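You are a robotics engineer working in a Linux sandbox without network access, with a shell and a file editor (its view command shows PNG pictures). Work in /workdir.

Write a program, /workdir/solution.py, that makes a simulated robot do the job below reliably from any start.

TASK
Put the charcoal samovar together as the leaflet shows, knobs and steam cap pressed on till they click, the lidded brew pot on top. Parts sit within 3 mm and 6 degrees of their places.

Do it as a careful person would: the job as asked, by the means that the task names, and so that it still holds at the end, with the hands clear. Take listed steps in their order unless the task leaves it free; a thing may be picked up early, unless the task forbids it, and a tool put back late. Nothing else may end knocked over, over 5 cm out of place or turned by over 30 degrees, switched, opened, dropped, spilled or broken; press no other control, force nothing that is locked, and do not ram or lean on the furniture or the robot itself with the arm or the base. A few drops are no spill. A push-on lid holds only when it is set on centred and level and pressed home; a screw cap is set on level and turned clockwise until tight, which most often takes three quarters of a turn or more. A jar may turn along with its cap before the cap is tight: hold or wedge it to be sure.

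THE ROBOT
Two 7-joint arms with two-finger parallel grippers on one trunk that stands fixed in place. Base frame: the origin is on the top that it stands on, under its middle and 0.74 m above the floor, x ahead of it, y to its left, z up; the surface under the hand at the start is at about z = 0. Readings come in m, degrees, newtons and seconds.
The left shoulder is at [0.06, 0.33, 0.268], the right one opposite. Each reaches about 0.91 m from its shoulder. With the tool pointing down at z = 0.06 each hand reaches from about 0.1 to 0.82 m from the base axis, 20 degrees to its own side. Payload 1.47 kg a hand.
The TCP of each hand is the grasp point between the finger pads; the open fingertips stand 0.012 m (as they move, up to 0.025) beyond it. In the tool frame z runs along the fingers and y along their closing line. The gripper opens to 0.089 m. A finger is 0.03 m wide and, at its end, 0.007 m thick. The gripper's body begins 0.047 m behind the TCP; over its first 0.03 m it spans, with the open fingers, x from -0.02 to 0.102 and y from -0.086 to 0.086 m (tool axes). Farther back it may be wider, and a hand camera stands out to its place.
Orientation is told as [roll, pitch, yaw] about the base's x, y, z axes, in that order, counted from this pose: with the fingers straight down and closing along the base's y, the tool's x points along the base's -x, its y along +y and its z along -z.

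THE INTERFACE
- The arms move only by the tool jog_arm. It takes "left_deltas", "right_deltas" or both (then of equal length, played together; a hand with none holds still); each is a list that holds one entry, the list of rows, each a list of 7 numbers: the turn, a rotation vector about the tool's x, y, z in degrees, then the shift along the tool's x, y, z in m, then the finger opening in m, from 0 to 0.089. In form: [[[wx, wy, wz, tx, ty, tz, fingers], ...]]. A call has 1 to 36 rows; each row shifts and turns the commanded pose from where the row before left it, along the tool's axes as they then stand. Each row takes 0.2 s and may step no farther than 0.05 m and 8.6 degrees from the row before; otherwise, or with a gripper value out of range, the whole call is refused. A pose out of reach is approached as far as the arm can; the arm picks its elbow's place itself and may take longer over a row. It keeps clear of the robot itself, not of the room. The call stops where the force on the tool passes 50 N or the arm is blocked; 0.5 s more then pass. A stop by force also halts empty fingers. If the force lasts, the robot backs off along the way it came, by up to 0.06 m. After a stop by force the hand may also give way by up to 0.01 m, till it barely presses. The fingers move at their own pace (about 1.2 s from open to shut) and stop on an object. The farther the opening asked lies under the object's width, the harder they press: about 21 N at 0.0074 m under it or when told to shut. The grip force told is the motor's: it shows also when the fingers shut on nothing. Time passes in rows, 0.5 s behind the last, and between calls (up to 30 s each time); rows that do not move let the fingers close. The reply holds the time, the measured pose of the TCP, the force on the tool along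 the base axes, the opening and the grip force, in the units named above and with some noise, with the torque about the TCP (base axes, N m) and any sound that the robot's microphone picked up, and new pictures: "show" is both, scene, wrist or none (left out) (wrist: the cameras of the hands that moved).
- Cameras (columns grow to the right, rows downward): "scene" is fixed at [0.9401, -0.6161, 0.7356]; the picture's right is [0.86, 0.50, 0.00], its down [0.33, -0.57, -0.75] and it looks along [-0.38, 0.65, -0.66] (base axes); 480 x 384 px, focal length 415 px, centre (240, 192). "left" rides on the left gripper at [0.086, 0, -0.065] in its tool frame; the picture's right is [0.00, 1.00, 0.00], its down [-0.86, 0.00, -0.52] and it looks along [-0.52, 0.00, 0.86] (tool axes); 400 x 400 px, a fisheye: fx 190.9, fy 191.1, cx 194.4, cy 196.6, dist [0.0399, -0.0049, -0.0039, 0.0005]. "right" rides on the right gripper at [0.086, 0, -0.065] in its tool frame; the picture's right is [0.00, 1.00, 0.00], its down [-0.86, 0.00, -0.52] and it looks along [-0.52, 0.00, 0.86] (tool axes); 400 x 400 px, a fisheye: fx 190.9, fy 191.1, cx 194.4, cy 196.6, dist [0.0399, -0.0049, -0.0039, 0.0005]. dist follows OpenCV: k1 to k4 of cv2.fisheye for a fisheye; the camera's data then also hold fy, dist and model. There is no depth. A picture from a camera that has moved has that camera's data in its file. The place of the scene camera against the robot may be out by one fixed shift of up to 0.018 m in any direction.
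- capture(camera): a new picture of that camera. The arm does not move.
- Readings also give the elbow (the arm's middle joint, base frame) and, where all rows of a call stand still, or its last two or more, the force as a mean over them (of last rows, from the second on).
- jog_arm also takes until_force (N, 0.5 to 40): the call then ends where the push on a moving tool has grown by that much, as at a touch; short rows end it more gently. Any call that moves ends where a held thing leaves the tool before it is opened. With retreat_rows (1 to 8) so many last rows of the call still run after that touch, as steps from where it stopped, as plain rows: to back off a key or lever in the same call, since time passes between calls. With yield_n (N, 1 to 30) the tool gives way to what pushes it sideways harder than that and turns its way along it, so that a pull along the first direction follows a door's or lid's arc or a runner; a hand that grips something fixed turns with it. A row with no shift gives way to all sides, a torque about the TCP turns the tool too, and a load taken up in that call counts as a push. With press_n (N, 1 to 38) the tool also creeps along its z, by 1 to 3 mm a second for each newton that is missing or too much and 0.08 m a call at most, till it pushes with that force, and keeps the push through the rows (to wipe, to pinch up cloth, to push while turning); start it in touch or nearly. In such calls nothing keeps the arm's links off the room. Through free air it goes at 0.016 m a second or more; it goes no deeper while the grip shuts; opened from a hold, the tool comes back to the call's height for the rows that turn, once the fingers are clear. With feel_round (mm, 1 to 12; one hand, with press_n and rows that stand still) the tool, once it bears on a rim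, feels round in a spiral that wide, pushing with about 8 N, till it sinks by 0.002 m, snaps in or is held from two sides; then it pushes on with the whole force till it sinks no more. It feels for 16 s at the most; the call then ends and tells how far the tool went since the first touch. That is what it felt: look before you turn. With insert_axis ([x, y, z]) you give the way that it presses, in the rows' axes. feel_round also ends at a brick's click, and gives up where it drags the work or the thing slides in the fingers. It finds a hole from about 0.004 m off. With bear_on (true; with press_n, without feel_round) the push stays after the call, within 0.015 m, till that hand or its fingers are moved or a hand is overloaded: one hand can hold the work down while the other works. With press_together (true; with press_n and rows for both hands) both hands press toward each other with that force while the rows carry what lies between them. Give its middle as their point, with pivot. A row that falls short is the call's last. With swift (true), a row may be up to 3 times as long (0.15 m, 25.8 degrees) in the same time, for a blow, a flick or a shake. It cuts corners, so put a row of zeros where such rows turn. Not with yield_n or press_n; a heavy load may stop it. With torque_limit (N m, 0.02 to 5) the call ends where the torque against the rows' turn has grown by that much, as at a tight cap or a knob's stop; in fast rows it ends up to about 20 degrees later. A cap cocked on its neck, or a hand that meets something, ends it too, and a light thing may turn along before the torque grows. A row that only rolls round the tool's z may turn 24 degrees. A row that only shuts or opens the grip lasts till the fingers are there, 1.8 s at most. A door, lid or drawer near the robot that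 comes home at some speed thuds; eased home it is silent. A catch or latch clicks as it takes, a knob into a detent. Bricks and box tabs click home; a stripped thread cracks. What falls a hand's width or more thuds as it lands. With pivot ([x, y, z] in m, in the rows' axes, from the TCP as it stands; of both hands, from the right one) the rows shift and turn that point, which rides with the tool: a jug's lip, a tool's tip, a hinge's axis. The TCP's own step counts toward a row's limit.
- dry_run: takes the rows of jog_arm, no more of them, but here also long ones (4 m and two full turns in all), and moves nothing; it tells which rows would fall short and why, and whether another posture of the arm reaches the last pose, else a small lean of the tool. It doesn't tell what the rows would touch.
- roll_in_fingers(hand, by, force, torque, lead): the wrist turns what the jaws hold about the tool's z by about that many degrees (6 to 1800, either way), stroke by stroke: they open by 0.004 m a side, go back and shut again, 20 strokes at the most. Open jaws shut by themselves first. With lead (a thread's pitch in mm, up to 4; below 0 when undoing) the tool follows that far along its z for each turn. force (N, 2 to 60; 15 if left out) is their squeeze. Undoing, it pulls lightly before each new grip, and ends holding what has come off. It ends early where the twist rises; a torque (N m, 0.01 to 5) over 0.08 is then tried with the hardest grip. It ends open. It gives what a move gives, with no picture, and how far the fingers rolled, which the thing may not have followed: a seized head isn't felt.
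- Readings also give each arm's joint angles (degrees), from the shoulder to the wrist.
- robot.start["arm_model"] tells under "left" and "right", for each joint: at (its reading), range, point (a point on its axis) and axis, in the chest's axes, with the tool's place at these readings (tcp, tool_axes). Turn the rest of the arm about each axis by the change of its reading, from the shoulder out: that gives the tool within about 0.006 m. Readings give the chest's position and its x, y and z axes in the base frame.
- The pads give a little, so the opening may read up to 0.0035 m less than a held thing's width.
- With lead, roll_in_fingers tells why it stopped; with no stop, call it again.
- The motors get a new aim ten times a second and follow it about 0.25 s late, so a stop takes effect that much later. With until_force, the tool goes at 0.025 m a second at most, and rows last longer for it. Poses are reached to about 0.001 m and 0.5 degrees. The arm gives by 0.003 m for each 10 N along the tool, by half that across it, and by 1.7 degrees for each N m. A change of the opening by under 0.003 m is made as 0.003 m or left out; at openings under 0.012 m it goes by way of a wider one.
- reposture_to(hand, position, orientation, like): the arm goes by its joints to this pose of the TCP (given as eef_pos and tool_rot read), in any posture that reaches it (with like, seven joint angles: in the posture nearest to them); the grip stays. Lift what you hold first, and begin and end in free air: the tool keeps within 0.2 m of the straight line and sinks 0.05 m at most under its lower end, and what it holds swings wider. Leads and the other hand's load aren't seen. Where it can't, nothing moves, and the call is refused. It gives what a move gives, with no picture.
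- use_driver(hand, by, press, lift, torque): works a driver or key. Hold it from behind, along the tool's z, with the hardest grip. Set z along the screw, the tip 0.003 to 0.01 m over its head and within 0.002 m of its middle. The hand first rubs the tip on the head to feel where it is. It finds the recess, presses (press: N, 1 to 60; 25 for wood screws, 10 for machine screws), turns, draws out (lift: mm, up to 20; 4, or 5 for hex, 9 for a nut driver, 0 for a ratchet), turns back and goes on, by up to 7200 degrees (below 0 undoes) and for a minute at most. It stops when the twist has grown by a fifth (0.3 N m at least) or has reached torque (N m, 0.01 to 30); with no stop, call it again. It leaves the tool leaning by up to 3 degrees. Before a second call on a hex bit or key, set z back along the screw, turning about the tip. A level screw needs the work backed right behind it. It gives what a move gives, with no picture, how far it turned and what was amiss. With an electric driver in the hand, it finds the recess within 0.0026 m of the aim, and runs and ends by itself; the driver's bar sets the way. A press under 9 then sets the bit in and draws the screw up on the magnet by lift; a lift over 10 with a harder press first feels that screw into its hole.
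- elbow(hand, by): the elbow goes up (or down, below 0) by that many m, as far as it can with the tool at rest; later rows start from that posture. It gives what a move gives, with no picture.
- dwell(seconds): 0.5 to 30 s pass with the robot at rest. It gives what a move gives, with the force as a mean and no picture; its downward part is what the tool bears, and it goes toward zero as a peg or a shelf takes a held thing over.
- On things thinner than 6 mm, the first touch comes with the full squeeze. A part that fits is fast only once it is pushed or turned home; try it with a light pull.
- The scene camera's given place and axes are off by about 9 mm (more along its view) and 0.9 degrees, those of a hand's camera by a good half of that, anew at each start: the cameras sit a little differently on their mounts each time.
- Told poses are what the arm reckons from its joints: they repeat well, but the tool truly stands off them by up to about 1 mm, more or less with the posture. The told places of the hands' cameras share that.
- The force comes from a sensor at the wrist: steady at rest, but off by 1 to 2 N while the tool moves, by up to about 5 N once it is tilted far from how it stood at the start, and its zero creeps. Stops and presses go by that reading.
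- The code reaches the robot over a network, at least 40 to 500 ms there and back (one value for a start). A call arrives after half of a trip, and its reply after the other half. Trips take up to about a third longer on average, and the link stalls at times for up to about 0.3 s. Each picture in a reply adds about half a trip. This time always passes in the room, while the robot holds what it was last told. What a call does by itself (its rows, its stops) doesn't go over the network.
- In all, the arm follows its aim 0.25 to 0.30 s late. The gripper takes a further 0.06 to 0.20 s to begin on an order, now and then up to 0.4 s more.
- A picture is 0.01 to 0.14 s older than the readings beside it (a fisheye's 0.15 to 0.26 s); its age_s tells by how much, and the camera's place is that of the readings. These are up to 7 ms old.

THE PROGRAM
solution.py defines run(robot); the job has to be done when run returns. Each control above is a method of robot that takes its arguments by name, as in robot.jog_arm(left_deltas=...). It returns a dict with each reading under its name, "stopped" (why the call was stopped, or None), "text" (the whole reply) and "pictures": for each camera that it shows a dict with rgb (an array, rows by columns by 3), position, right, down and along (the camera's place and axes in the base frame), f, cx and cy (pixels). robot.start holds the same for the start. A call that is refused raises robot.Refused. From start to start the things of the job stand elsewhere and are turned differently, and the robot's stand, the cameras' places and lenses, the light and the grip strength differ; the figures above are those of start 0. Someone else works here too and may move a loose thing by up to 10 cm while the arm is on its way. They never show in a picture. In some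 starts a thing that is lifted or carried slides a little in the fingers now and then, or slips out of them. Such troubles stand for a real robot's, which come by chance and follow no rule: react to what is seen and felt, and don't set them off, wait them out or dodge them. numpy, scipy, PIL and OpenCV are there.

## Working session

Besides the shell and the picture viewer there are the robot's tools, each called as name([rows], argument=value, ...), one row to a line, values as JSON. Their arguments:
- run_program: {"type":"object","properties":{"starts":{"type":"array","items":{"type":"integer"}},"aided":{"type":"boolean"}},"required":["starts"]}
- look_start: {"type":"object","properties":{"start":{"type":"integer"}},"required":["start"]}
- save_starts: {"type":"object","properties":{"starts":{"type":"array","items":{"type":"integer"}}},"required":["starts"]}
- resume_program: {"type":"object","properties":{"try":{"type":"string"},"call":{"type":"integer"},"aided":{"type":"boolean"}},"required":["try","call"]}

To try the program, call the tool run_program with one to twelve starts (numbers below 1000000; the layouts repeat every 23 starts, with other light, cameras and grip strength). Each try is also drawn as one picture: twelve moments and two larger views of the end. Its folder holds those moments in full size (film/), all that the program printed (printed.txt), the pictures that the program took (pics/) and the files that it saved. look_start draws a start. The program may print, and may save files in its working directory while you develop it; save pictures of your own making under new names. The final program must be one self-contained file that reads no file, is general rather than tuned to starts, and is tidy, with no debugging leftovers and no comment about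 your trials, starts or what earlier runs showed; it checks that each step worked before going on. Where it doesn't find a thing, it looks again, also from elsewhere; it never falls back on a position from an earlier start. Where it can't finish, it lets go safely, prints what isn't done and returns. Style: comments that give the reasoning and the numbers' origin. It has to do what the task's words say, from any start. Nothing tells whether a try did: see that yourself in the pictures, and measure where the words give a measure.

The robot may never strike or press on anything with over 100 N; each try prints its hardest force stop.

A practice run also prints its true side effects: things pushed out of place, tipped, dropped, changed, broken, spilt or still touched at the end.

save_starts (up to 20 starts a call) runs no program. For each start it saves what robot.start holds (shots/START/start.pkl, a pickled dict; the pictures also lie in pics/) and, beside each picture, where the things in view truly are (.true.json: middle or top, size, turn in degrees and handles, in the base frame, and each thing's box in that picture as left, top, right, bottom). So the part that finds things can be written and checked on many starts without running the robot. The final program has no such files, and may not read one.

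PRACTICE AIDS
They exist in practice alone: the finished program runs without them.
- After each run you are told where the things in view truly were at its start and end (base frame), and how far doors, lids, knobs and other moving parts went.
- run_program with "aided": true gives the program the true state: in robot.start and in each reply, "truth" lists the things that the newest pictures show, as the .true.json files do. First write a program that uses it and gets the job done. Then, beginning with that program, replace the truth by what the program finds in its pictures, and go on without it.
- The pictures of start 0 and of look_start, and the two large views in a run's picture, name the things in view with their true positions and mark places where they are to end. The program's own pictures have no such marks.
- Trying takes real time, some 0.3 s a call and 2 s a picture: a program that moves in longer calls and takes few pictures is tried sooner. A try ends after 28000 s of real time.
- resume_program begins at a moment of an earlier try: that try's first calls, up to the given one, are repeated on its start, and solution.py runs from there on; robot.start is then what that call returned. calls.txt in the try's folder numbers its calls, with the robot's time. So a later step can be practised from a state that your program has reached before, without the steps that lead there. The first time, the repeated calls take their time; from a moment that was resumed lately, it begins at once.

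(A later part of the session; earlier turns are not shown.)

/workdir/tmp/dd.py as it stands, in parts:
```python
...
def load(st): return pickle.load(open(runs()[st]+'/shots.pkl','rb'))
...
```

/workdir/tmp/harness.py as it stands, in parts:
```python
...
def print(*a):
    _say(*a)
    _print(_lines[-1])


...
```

```bash
cd /workdir && awk '$2>1080 && $2<1480 {printf "%s:%s:%s ", $1, $2, substr($4,1,3)} END{print ""}' runs/036_start106/calls.txt; cat runs/036_start106/pics/836_left.json; ./py - <<'EOF'
import glob,json
for f in sorted(glob.glob('/workdir/runs/036_start106/pics/*.json'))[-62:]:
    j=json.load(open(f)); print(f[-14:-5],[round(x,3) for x in j['position']],end=' | ')
EOF
```

```text
446:1086.9:jog 447:1087.3:cap 448:1093.3:jog 449:1095.2:jog 450:1101.2:rep 451:1109.0:jog 452:1109.3:cap 453:1112.5:jog 454:1114.2:jog 455:1114.6:cap 456:1116.7:jog 457:1120.5:jog 458:1125.9:rep 459:1127.2:jog 460:1127.6:cap 461:1131.5:jog 462:1131.9:cap 463:1134.0:jog 464:1135.9:jog 465:1137.4:jog 466:1138.8:jog 467:1140.1:jog 468:1141.4:jog 469:1143.3:jog 470:1144.6:jog 471:1145.9:jog 472:1147.2:jog 473:1148.5:jog 474:1150.5:jog 475:1152.0:jog 476:1153.4:jog 477:1154.7:jog 478:1156.0:jog 479:1158.4:jog 480:1159.9:jog 481:1162.2:jog 482:1165.0:jog 483:1166.8:jog 484:1169.7:rep 485:1171.8:jog 486:1174.7:jog 487:1176.0:jog 488:1177.3:jog 489:1178.6:jog 490:1179.9:jog 491:1181.2:jog 492:1182.5:jog 493:1184.4:jog 494:1186.5:jog 495:1188.0:jog 496:1190.3:jog 497:1192.8:rep 498:1196.0:rep 499:1199.1:jog 500:1199.5:cap 501:1201.2:jog 502:1204.3:rep 503:1207.4:jog 504:1207.8:cap 505:1209.3:jog 506:1213.2:rep 507:1215.3:jog 508:1215.6:cap 509:1219.2:jog 510:1221.1:jog 511:1225.6:rep 512:1228.2:jog 513:1228.5:cap 514:1231.7:jog 515:1233.0:jog 516:1234.7:jog 517:1235.1:cap 518:1237.2:jog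 519:1241.0:jog 520:1244.3:rep 521:1245.7:jog 522:1246.0:cap 523:1249.8:jog 524:1250.1:cap 525:1252.2:jog 526:1253.6:jog 527:1256.0:jog 528:1257.5:jog 529:1259.8:jog 530:1262.4:jog 531:1263.9:jog 532:1266.1:rep 533:1268.2:jog 534:1271.0:jog 535:1272.4:jog 536:1273.7:jog 537:1275.0:jog 538:1276.3:jog 539:1277.6:jog 540:1278.9:jog 541:1280.8:jog 542:1282.7:jog 543:1284.2:jog 544:1286.6:jog 545:1289.6:rep 546:1297.8:jog 547:1298.2:cap 548:1299.7:jog 549:1303.5:rep 550:1305.6:jog 551:1306.0:cap 552:1307.5:jog 553:1310.6:rep 554:1312.7:jog 555:1313.1:cap 556:1316.8:jog 557:1318.7:jog 558:1322.1:rep 559:1324.6:jog 560:1325.0:cap 561:1328.3:jog 562:1330.1:jog 563:1330.4:cap 564:1332.6:jog 565:1336.4:jog 566:1339.3:rep 567:1340.7:jog 568:1341.0:cap 569:1343.3:jog 570:1346.2:jog 571:1346.6:cap 572:1348.7:jog 573:1350.0:jog 574:1351.4:jog 575:1353.4:jog 576:1354.7:jog 577:1356.1:jog 578:1357.4:jog 579:1358.7:jog 580:1360.6:jog 581:1362.0:jog 582:1363.3:jog 583:1364.6:jog 584:1365.9:jog 585:1367.7:jog 586:1369.0:jog 587:1370.3:jog 588:1371.7:jog 589:1373.0:jog 590:1375.1:jog 591:1376.6:jog 592:1377.9:jog 593:1379.2:jog 594:1380.5:jog 595:1382.5:jog 596:1384.0:jog 597:1385.3:jog 598:1386.7:jog 599:1388.0:jog 600:1389.8:jog 601:1391.4:jog 602:1392.7:jog 603:1394.0:jog 604:1395.3:jog 605:1397.2:jog 606:1398.7:jog 607:1400.0:jog 608:1401.8:jog 609:1403.5:jog 610:1404.8:jog 611:1406.2:jog 612:1407.5:jog 613:1410.4:jog 614:1411.9:jog 615:1414.2:jog 616:1417.3:jog 617:1419.0:jog 618:1421.5:rep 619:1423.7:jog 620:1425.0:jog 621:1426.4:jog 622:1427.7:jog 623:1430.8:jog 624:1432.1:jog 625:1433.4:jog 626:1434.7:jog 627:1436.1:jog 628:1437.4:jog 629:1438.7:jog 630:1440.0:jog 631:1441.4:jog 632:1442.7:jog 633:1444.0:jog 634:1445.3:jog 635:1446.6:jog 636:1448.5:jog 637:1450.6:jog 638:1452.2:jog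 639:1454.5:jog 640:1457.0:rep 641:1460.9:rep 642:1461.3:cap 643:1465.3:rep 644:1465.7:cap 645:1469.0:rep 646:1469.4:cap 647:1472.8:jog 648:1477.3:rep 649:1477.6:cap 
{"position": [0.5652, -0.1289, 0.3621], "right": [-0.9851, -0.1719, -0.0006], "down": [-0.1473, 0.8429, 0.5175], "along": [-0.0885, 0.5099, -0.8557], "f": 190.9, "cx": 194.4, "cy": 196.6, "fy": 191.1, "dist": [0.0399, -0.0049, -0.0039, 0.0005], "model": "fisheye", "age_s": 0.221}/458_left [0.405, 0.214, 0.135] | /462_left [0.514, 0.174, 0.135] | /466_left [0.405, 0.083, 0.135] | /472_left [0.383, 0.021, 0.07] | /475_left [0.394, 0.046, 0.035] | /480_left [0.53, 0.19, 0.173] | /490_left [0.504, 0.253, 0.141] | /494_left [0.589, 0.152, 0.14] | /498_left [0.446, 0.152, 0.139] | /503_left [0.508, 0.263, 0.149] | /506_left [0.509, 0.263, 0.105] | /512_left [0.51, -0.049, 0.302] | /514_left [0.509, -0.05, 0.265] | 553_right [0.605, -0.237, 0.141] | 557_right [0.694, -0.311, 0.142] | 561_right [0.561, -0.361, 0.141] | 566_right [0.69, -0.263, 0.154] | 570_right [0.69, -0.264, 0.11] | 576_right [0.621, -0.126, 0.305] | 578_right [0.62, -0.125, 0.27] | 601_right [0.458, -0.473, 0.14] | 605_right [0.592, -0.425, 0.141] | 610_right [0.503, -0.349, 0.141] | 615_right [0.6, -0.445, 0.155] | 618_right [0.6, -0.446, 0.11] | 623_right [0.47, 0.079, 0.306] | 626_right [0.469, 0.079, 0.271] | /699_left [0.447, 0.269, 0.164] | /701_left [0.601, 0.325, 0.164] | /703_left [0.498, 0.411, 0.164] | /706_left [0.541, 0.243, 0.161] | /709_left [0.541, 0.243, 0.115] | /714_left [0.578, -0.102, 0.312] | /716_left [0.578, -0.103, 0.298] | /725_left [0.431, -0.023, 0.306] | /727_left [0.567, -0.137, 0.306] | /732_left [0.561, 0.18, 0.193] | /736_left [0.746, 0.181, 0.193] | /740_left [0.637, 0.312, 0.194] | /745_left [0.617, 0.136, 0.159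] | /749_left [0.617, 0.136, 0.115] | /754_left [0.578, -0.104, 0.333] | /756_left [0.577, -0.103, 0.321] | /765_left [0.415, -0.023, 0.355] | /767_left [0.569, -0.153, 0.354] | /771_left [0.615, 0.313, 0.145] | /775_left [0.756, 0.365, 0.144] | /779_left [0.663, 0.445, 0.145] | /784_left [0.676, 0.341, 0.175] | /787_left [0.676, 0.325, 0.134] | /792_left [0.588, 0.068, 0.357] | /794_left [0.587, 0.068, 0.344] | /803_left [0.565, -0.128, 0.361] | /805_left [0.44, -0.023, 0.36] | /810_left [0.531, -0.207, 0.214] | /814_left [0.742, -0.095, 0.269] | /818_left [0.429, 0.161, 0.215] | /822_left [0.559, 0.16, 0.214] | /826_left [0.456, -0.184, 0.209] | /830_left [0.364, -0.074, 0.209] | /833_left [0.439, -0.023, 0.362] | /836_left [0.565, -0.129, 0.362] | 
```

```bash
cd /workdir; ls; wc -l src/*.py; cat src/60_plan.py
```

```text
__pycache__
build.sh
dev.py
dev.sh
dv.py
ex.py
mb.py
pics
py
runs
shots
sol.py
solution.py
src
start0
tmp
vis.py
   268 src/10_geometry.py
    65 src/20_hand.py
   145 src/30_things.py
   319 src/40_sight.py
   247 src/45_find.py
   209 src/50_arm.py
   174 src/55_scene.py
   330 src/60_plan.py
   487 src/70_job.py
  2244 total
# ---------------------------------------------------------------- planning grasps and views
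# Costs are in one measure: 1 is about as bad as a joint at its limit or a gap that has all but closed.

HOVER = 0.045  # the open hand stops this far back from a grasp to look
LIFT = 0.025   # a part goes straight up by this much first, which takes the key out of its holder
MOST_LEAN = 62  # at more the gripper's side meets the table

# Where a part can be pinched: the height on its axis and the width there, how far the fingertips should reach past
# that point (all mm), the directions of the closing line, and a cost. Holds by the ends are for tight places.
HOLDS = {GRIP: [(0, 18, 7, AROUND, 0), (0, 55, 7, (Z, -Z), 1.5)],
         KEY: [(38.2, 5.8, 10, (Y, -Y), 0), (38.2, 31.8, 7, (X, -X), 0.5), (38.2, 31.8, 4.5, (X, -X), 0.7),
               (18.75, 18, 6, AROUND, 1)],
         FLUE: [(107, 32, 12, AROUND, 0.2), (13, 32, 12, AROUND, 0.2), (60, 32, 12, AROUND, 0)],
         LID: [(26, 43.2, 6.5, AROUND, 0)],
         CAP: [(11, 16.8, 6, AROUND, 0), (4, 16.8, 6, AROUND, 0.2), (8.85, 17.7, 6, (Z, -Z), 1)],
         KNOB: [(16.6, 19.6, 7.5, AROUND, 0), (4, 17.2, 5, AROUND, 0.5), (10.4, 20.8, 6, (Z, -Z), 1)],
         CROWN: [(28.6, 58, 8.6, AROUND, 0), (3, 43.8, 5, AROUND, 0.5), (17, 34, 12, (Z, -Z), 1)],
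         POT: [(32, 58, 12, AROUND, 0), (26, 52, 12, (Z, -Z), 1)],
         POT_LID: [(20, 13.6, 5.5, AROUND, 0), (8, 40, 6, AROUND, 0.5)]}

Grasp = namedtuple('Grasp', 'pose width cost')  # pose: of the tool, in the part's frame
Placing = namedtuple('Placing', 'cost pose opening')  # pose: of the part
Plan = namedtuple('Plan', 'cost arm grasp opening placing')


@cache
def grasps_of(kind):
    """The holds with the hand pitched about the closing line, and with the part in the middle of the pads or near
    a corner of them, which lets a leaning hand come closer to the ground."""
    grasps = []
    for height, width, depth, lines, cost in HOLDS[kind]:
        frames = [Pose(Z * height * MM, swing(Y, line)) for line in lines]
        for pitch, side, past in product(range(0, 360, 10), (0, 5, -5, 9.5, -9.5, 12, -12), {depth, min(depth - 2, 5)}):
            R = turn(Y * pitch) @ DOWN
            tool = Pose(-R @ (side * MM, 0, tip_of(width * MM) - past * MM), R)
            grasps += [Grasp(frame @ tool, width * MM, cost + (side / 15) ** 2 + 0.05 * (depth - past))
                       for frame in frames]
    return grasps


def symmetries(kind, period=None):
    """The turns of a part about its middle that change nothing."""
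    return [Pose().nudged(np.r_[0, 0, 0, flip, 0, 0], kind.middle) @ Pose(R=turn(Z * spin))
            for flip in (0, 180)[:1 + kind.reversible] for spin in range(0, 360, period or kind.period or 15)]


def lean_cost(downward, easy=MOST_LEAN):
    lean = np.degrees(np.arccos(np.clip(downward, -1, 1)))
    return np.where(lean <= min(1.35 * easy, MOST_LEAN), (lean / easy) ** 2, np.inf)


class Destination:
    """Where a part may be put: in any of the attitudes at any of the level sites, each a pose with a cost.
    by_ends tells whether it may be held by its ends for that."""

    def __init__(self, space, attitudes, sites, easy_lean, rise, by_ends=True):
        self.space, self.easy_lean, self.rise, self.by_ends, self.known = space, easy_lean, rise, by_ends, {}
        self.attitudes, self.sites = attitudes, sorted(sites, key=lambda site: site[0])
        self.costs = np.array([cost for cost, _ in attitudes])
        self.ups = np.array([pose.R[2] for _, pose in attitudes])

    def priors(self, axes):
        """The cost of each attitude for a tool that points along these axes of the part."""
        return lean_cost(-axes @ self.ups.T, self.easy_lean) + self.costs

    def visit(self, arm, tool, width):
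        """The cost of setting down with the tool at that pose, and the opening to let go with."""
        key = arm.name, width, *np.round(tool.p, 4), *np.round(tool.R.ravel(), 2)
            # Where a corner of the pads meets the ground first, the part may fall the last few millimetres.
            fall = max(MM - self.space.height(tool, hand_at(width)), 0)
            cost, opening = fall / 0.004 if fall < 0.006 else np.inf, None
            tool = tool.shifted(Z * fall)
            for pose in (tool, tool.shifted(Z * self.rise)):
                if cost < np.inf:
                    cost += self.space.strain(arm, pose) / 2
            if cost < np.inf:
                narrowness, opening = self.space.access(tool, width, self.rise, (0.012, 0.007))
                cost += narrowness
            self.known[key] = cost, opening

    def best(self, arm, grasp, limit=np.inf, now=None):
        """The best placing under the limit for a part in that grasp, or None; near the tool's pose now, if given."""
        priors, best = self.priors(grasp.pose.axis), None
        for k in np.argsort(priors):
            for site_cost, site in self.sites:
                pose = site @ self.attitudes[k][1]
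                cost, tool = priors[k] + site_cost, pose @ grasp.pose
                if cost >= limit - 0.05:
                    break
                if now:
                    cost += np.linalg.norm(turn_of(now.R.T @ tool.R)) / 40 + span(now.p, tool.p) / 0.05
                if cost < limit:
                    more, opening = self.visit(arm, tool, grasp.width)
                    if cost + more < limit:
                        best, limit = Placing(cost + more, pose, opening), cost + more
        return best


def onto(scene, part, seat):
    """A part's seat as a destination. The part comes in from above all that is built, and the hand stays near
    upright. The key alone, which hardly stands by itself, may be brought straight from lying with a leaning hand.
    Fingers on a part's ends would land on the seat: even a grip is only 2 mm longer than its forks at each end."""
    kind = part.kind
    rise = scene.top + 0.02 - Thing(kind, seat).cloud[:, 2].min()
    return Destination(scene.space(part), [(0, Pose(R=seat.R) @ s) for s in symmetries(kind)], [(0, Pose(seat.p))],
                       MOST_LEAN if kind is KEY else 32, rise, by_ends=False)


def aside(scene, part, arms, tilts, bound_for):
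    """A free spot on a board as a destination, for the part tilted in one of these ways (cost, degrees). The spot is
    within easy reach of the arm that is nearest now, and of the other if only that can go on to where it is bound."""
    kind = part.kind
    attitudes = []
    for (cost, tilt), spin in product(tilts, symmetries(kind, 15)):
        pose = Pose(R=turn(X * tilt)) @ spin
        # A lying pot is rolled by 30 degrees, till spout or handle touch down; level, they are in the fingers' way.
        if kind is not POT or tilt < 45 or 0.4 < abs(pose.R[2, 0]) < 0.6:
            attitudes.append((cost, pose.shifted(-at_height(pose(kind.middle), pose(kind.cloud)[:, 2].min()))))
    half = np.array(BOARD_HALF) * MM - kind.high[1] - 0.025
    spots = np.vstack([board.pose(at_height(lattice(-half, half, 0.015).reshape(-1, 2), BOARD_TOP * MM))
                       for board in scene.boards])
    taken = np.vstack([thing.cloud for thing in scene.things(*scene.boards)])
    room = KDTree(taken[:, :2]).query(spots[:, :2])[0] - span(attitudes[-1][1](kind.cloud), 0).max()
    costs = np.where(room > 0.008, np.maximum(1 - room / 0.06, 0) ** 2, np.inf) + span(spots, part.middle)
    arm = min(arms, key=lambda arm: span(arm.chain.shoulder, part.middle))
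    for carrier in [arm] if span(arm.chain.shoulder, bound_for) < 0.68 else arms:
        costs += np.maximum(span(spots, carrier.chain.shoulder) - 0.56, 0) / 0.05
    space, sites = scene.space(part), []
    # A site is turned so that a hand can lean over it from the side to which the part's top is tilted.
    leaning = Pose(0.035 * Z, turn(X * 45) @ turn(Z * 90) @ DOWN)
    while len(sites) < 48 and costs.min() < np.inf:
        spot, cost = spots[costs.argmin()], costs.min()
        costs[span(spots, spot) < 0.05] = np.inf
        for yaw in (0, 30, 150, 180, 210, 330):
            site = Pose(spot, turn(Z * (bearing(spot - arm.chain.shoulder) + yaw)))
            ease = min(space.strain(arm, tool) + 2 - space.room(tool, hand_at(0.04), most=0.02) / 0.01
                       for tool in (site @ leaning, site @ leaning @ Pose(R=turn(Z * 180))))
            sites.append((cost + min(ease, 1.5), site))
    return Destination(space, attitudes, sites, MOST_LEAN, LIFT)


def resting_places(scene, arms, part, bound_for):
    """Where a part can be put to be taken anew, and whether that rights it: on its foot, or else on its side,
    tilted as it is seen to lie. A squat part may be let go over its foot at up to 0.6 of the tilt that topples it."""
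    kind = part.kind
    if kind is not GRIP:
        topple = bearing((kind.middle[2], kind.cloud[kind.cloud[:, 2] < 0.2 * MM, 0].max()))
        tilts = [(1.5, 0)] if kind is KEY else [(0, 0), (0.5, 0.4 * topple), (1.5, 0.6 * topple)]
        yield aside(scene, part, arms, tilts, bound_for), part.tipped
    if part.tipped or kind is KEY:
        lying = {KEY: 100, CAP: 97, POT: 90}.get(kind, 90 if kind.reversible else 85)
        yield aside(scene, part, arms, [(0, lying)] + [(0.5, 120)] * (kind in (KNOB, CAP)), bound_for), False


def trapped(scene, space, arm, tool, hand):
    """Whether a hand at that pose beside the samovar has no way up to where it can pass over it."""
    return (span(tool.p, scene.samovar.pose.p) < 0.22
            and not space.way_up(arm, tool, hand, tool.p[2] + scene.top + 0.02 - tool(hand.corners)[:, 2].min()))


def plan_move(scene, arms, part, destination, limit=np.inf):
    """The best arm, grasp and placing to bring the part to the destination at a cost under the limit, or None."""
    space, own = scene.space(part), Space([part], scene.floor)
    grasps = [grasp for grasp in grasps_of(part.kind) if destination.by_ends or abs(grasp.pose.R[2, 1]) < 0.5]
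    axes = np.array([grasp.pose.axis for grasp in grasps])
    # A part that is held far to one side of its middle would swing down in the fingers.
    levers = span(part.pose([grasp.pose(Z * tip_of(grasp.width)) for grasp in grasps]), part.middle)
    picking = (np.array([grasp.cost for grasp in grasps]) + lean_cost(-axes @ part.pose.R[2])
               + (np.maximum(levers - 0.02, 0) / 0.02) ** 2)
    priors = picking + destination.priors(axes).min(1) + (destination.sites or [(np.inf,)])[0][0]
    best = Plan(limit, *[None] * 4)
    for k in np.argsort(priors):
        if priors[k] >= best.cost - 0.15:
            break
        grasp = grasps[k]
        tool = part.pose @ grasp.pose
        if space.height(tool, hand_at(grasp.width)) < 0.0007 or own.room(tool, hand_at(grasp.width + 0.0015)) <= 0:
            continue
        # Each failure of a like grasp counts against this one, so that a new try goes another way.
        picking[k] += sum(np.linalg.norm(bad.p - tool.p) < 0.008 and angle(bad.axis, tool.axis) < 15
                          and abs(bad.R[:, 1] @ tool.R[:, 1]) > 0.9 for bad in scene.mishaps)
        narrowness = None
        for arm in arms:
            strain = sum(space.strain(arm, pose) for pose in (tool, tool.shifted(-HOVER * tool.axis))) / 2
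            if priors[k] + strain >= best.cost:
                continue
            if narrowness is None:
                narrowness, opening = space.access(tool, grasp.width, 2 * LIFT, (0.02, 0.011, 0.006))
                if opening and own.room(tool, hand_at(opening), np.linspace(0, -HOVER, 6)[:, None] * tool.axis) < MM:
                    narrowness = np.inf
            cost = picking[k] + strain + narrowness
            if cost < best.cost and (placing := destination.best(arm, grasp, best.cost - cost)):
                loaded = Hand(grasp.width, Thing(part.kind, grasp.pose.inv))
                if not (trapped(scene, space, arm, tool.shifted(Z * LIFT), loaded)
                        or trapped(scene, space, arm, tool.shifted(-HOVER * tool.axis), hand_at(opening))):
                    best = Plan(cost + placing.cost, arm, grasp, opening, placing)
    return best if best.arm else None


def plan_shove(scene, arms, part):
    """For a part that cannot be grasped where it lies: the arm, the tool pose beside it, and the stroke with which
    the shut fingertips push it to a place with more room and in easier reach, away from the table's far edge.
    Their flat sides push straightest; slanted or off the part's middle, they get farther under the samovar."""
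    space, own, hand = scene.space(part), Space([part], scene.floor), hand_at(0)
    things, footprints = KDTree(space.points), KDTree(space.points[:, :2])
    start = at_height(part.middle, scene.ground(part.cloud).max() + 0.002)  # the fingertips keep 2 mm over the ground

    def plight(spot):
        """Bad places: beside other things, far out, and before the leaflet, which leaves the forearm no room."""
        reach = min(span(spot, arm.chain.shoulder) for arm in arms)
        return (max(0.08 - footprints.query(spot[:2])[0], 0) / 0.02 + max(reach - 0.56, 0) / 0.05
                + max(0.24 - span(spot, scene.leaflet.middle), 0) / 0.025)

    tightest, strokes = min(things.query(part.cloud)[0].min(), 0.003) - MM, []
    for way, length in product(AROUND, (0.025, 0.045, 0.07, 0.1)):
        path, end = np.linspace(0, length, 12)[:, None] * way, part.middle + length * way
        if (FIELD[0, 0] + 0.05 < end[0] < min(max(part.middle[0] + 0.01, 0.64), FAR_EDGE - 0.03)
                and things.query(part.cloud + path[:, None])[0].min() >= tightest):
            # A little chance makes each shove another, so that a part which only lies the wrong way gets rolled.
            cost = plight(end) + 3 * (plight(end) > plight(start)) + length / 0.2 + 0.5 * np.random.rand()
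            strokes.append((cost, way, length))
    options = []
    for spin, pitch, roll in product(range(0, 360, 15), range(-60, 61, 15), (0, -20, 20, -40, 40)):
        R = turn(Z * spin) @ turn(X * roll) @ turn(Y * pitch) @ DOWN
        corners = hand.corners @ R.T
        tool = Pose(start - corners[corners[:, 2] < corners[:, 2].min() + MM].mean(0), R)
        if (lean := lean_cost(-R[2, 2])) < np.inf and space.height(tool, hand, behind=-0.04) > 0.006:
            for (cost, way, length), off in product(strokes, (0, -0.005, 0.005)):
                slant = abs((spin - bearing(way) + 45) % 90 - 45)
                options.append((cost + lean + abs(roll) / 40 + slant / 30 + abs(off) / 0.005, tool, way, length, off))
    for _, tool, way, length, off in sorted(options, key=lambda option: option[0]):
        able = [arm for arm in arms if space.strain(arm, tool) < 2.5]
        # The lowest edge of the fingertips begins 15 mm behind the part.
        behind = 0.015 + ((part.middle - part.cloud) @ way).max()
        tool, stroke = tool.shifted(off * np.cross(Z, way) - behind * way), (length + 0.012) * way
        if not able or space.room(tool, hand, [0 * X, stroke / 2, stroke], 0.003) < 0.003:
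            continue
        coming = np.linspace(0, -HOVER, 5)[:, None] * tool.axis
        shifts = np.vstack([coming, np.linspace(0, 1, 12)[:, None] * stroke, stroke + coming])
        if (space.height(tool, hand) > 0 and own.room(tool, hand, coming) > 0.002
                and space.room(tool, hand, shifts) > 0.003):
            for arm in sorted(able, key=lambda arm: span(arm.chain.shoulder, part.middle)):
                ends = tool.shifted(coming[-1]), tool.shifted(shifts[-1])
                if (all(space.strain(arm, pose) < 2.5 for pose in (tool, tool.shifted(stroke), *ends))
                        and not any(trapped(scene, space, arm, pose, hand) for pose in ends)):
                    return arm, tool, stroke
    raise Trouble(f'no hand can get at the {part.kind.name}')


def plan_press(scene, arms, part):
    """The arm and the tool pose with which the shut fingertips rest on top of a part.
    A hand that has to lean touches with the outer edge of one tip, 7 mm from the middle."""
    destination, options = onto(scene, part, part.pose), []
    for arm, lean in product(arms, range(-30, 31, 10)):
        R = turn(X * lean) @ DOWN
        contact = (0, -0.007 * np.sign(lean), tip_of(0))
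        grasp = Grasp(Pose(Z * part.kind.high[2] - R @ contact, R), 0, 0)
        if placing := destination.best(arm, grasp):
            options.append((placing.cost + 0.3 * arm.parked, arm, placing.pose @ grasp.pose))
    if not options:
        raise Trouble(f'no hand can get at the {part.kind.name} to press it')
    return min(options, key=lambda option: option[0])[1:]


def viewpoints(scene, arm, target, distance, count, elevations, subject=None):
    """Up to count tool poses from which the camera sees the target from different sides, in an order that turns
    the wrist one way. subject is the thing that is looked at."""
    space, hiders = scene.space(), scene.things(subject)
    outward = np.cross(unit(at_height(target - arm.chain.shoulder, 0)), Z)
    options = []
    for yaw, elevation, farther, lean in product(range(0, 360, 20), elevations, (1, 1.3, 1.7), (0, 15, 30)):
        direction = turn(Z * yaw) @ turn(Y * elevation) @ -X
        R = turn(outward * lean) @ turn(Z * yaw) @ DOWN
        if angle(R @ LENS.axis, -direction) < 35:
            cost = 2 * (farther - 1) + lean / 40 + abs(elevation - elevations[0]) / 40
            options.append((cost, direction, Pose(target + farther * distance * direction - R @ LENS.p, R)))

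    @cache
    def cost_of(k):
        cost, direction, tool = options[k]
        eye, hand = tool(LENS.p), hand_at(WIDE)
        if (space.height(tool, hand) < 0.015 or space.strain(arm, tool) == np.inf
                or space.room(tool, hand, most=0.015) < 0.015
                or hand.cast(LENS.p, -direction[None] @ tool.R, 0.005)[0] < np.inf):
            return np.inf
        rays = unit(target + 0.008 * SIGHTS[::20] - eye)
        hidden = np.min([np.full(len(rays), 9)] + [thing.cast(eye, rays)[0] for thing in hiders], 0)
        return cost + space.strain(arm, tool) + 3 * np.mean(hidden < np.linalg.norm(target - eye) - 0.02)

    chosen = []
    spacing = min(55, 170 / count)
    for _ in range(count):
        crowding = [sum(4 * max(1 - angle(direction, options[j][1]) / spacing, 0) ** 2 for j in chosen)
                    for _, direction, _ in options]
        best, least = None, 5
        for k in sorted(range(len(options)), key=lambda k: options[k][0] + crowding[k]):
            if options[k][0] + crowding[k] < least - 0.05 and cost_of(k) + crowding[k] < least:
                best, least = k, cost_of(k) + crowding[k]
        chosen += [] if best is None else [best]
    poses = sorted((options[k][2] for k in set(chosen)), key=lambda tool: arm.chain.solve(tool)[6])
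    return poses if arm.read('joint angles')[6] < 0 else poses[::-1]


def plan_route(scene, arm, goal, opening):
    """The lowest way to the goal: the poses by which the hand rises, those by which it comes down, and the joint
    angles at the first of these, to which it swings. Since anything may have been moved by 10 cm, it passes over the
    height of the tallest loose part, and over the samovar's within that much of it."""
    chain, space = arm.chain, scene.space()
    tallest = max([0.065] + [top for part in scene.loose if (top := part.cloud[:, 2].max()) < 0.14])
    leaving, hand = Hand(arm.width, arm.load), Hand(arm.width if arm.load else opening, arm.load)

    def clear(q):
        tool = chain.forward(q)[0]
        corners = tool(hand.corners)
        if scene.samovar:
            near = span(corners, scene.samovar.pose.p) < 0.2
            if (corners[:, 2] < np.where(near, scene.top, tallest) + 0.015).any():
                return False
        return (space.height(tool, hand) > 0.015 and space.room(tool, hand, most=0.02) == 0.02
                and space.link_room(chain, q)[0] > 0)

    for height in np.arange(min(arm.pose.p[2], goal.p[2]), 0.45, 0.025):
        up = space.way_up(arm, arm.pose, leaving, height)
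        if down := up and space.way_up(arm, goal, hand, height):
            turns = abs(down.joints - up.joints)
            if all(map(clear, np.linspace(up.joints, down.joints, int(turns[:6].max() / 2 + turns[6] / 15) + 2))):
                return up.poses, down.poses[::-1] + [goal], down.joints
    raise NoWay(f'the {arm.name} arm finds no free way')
```

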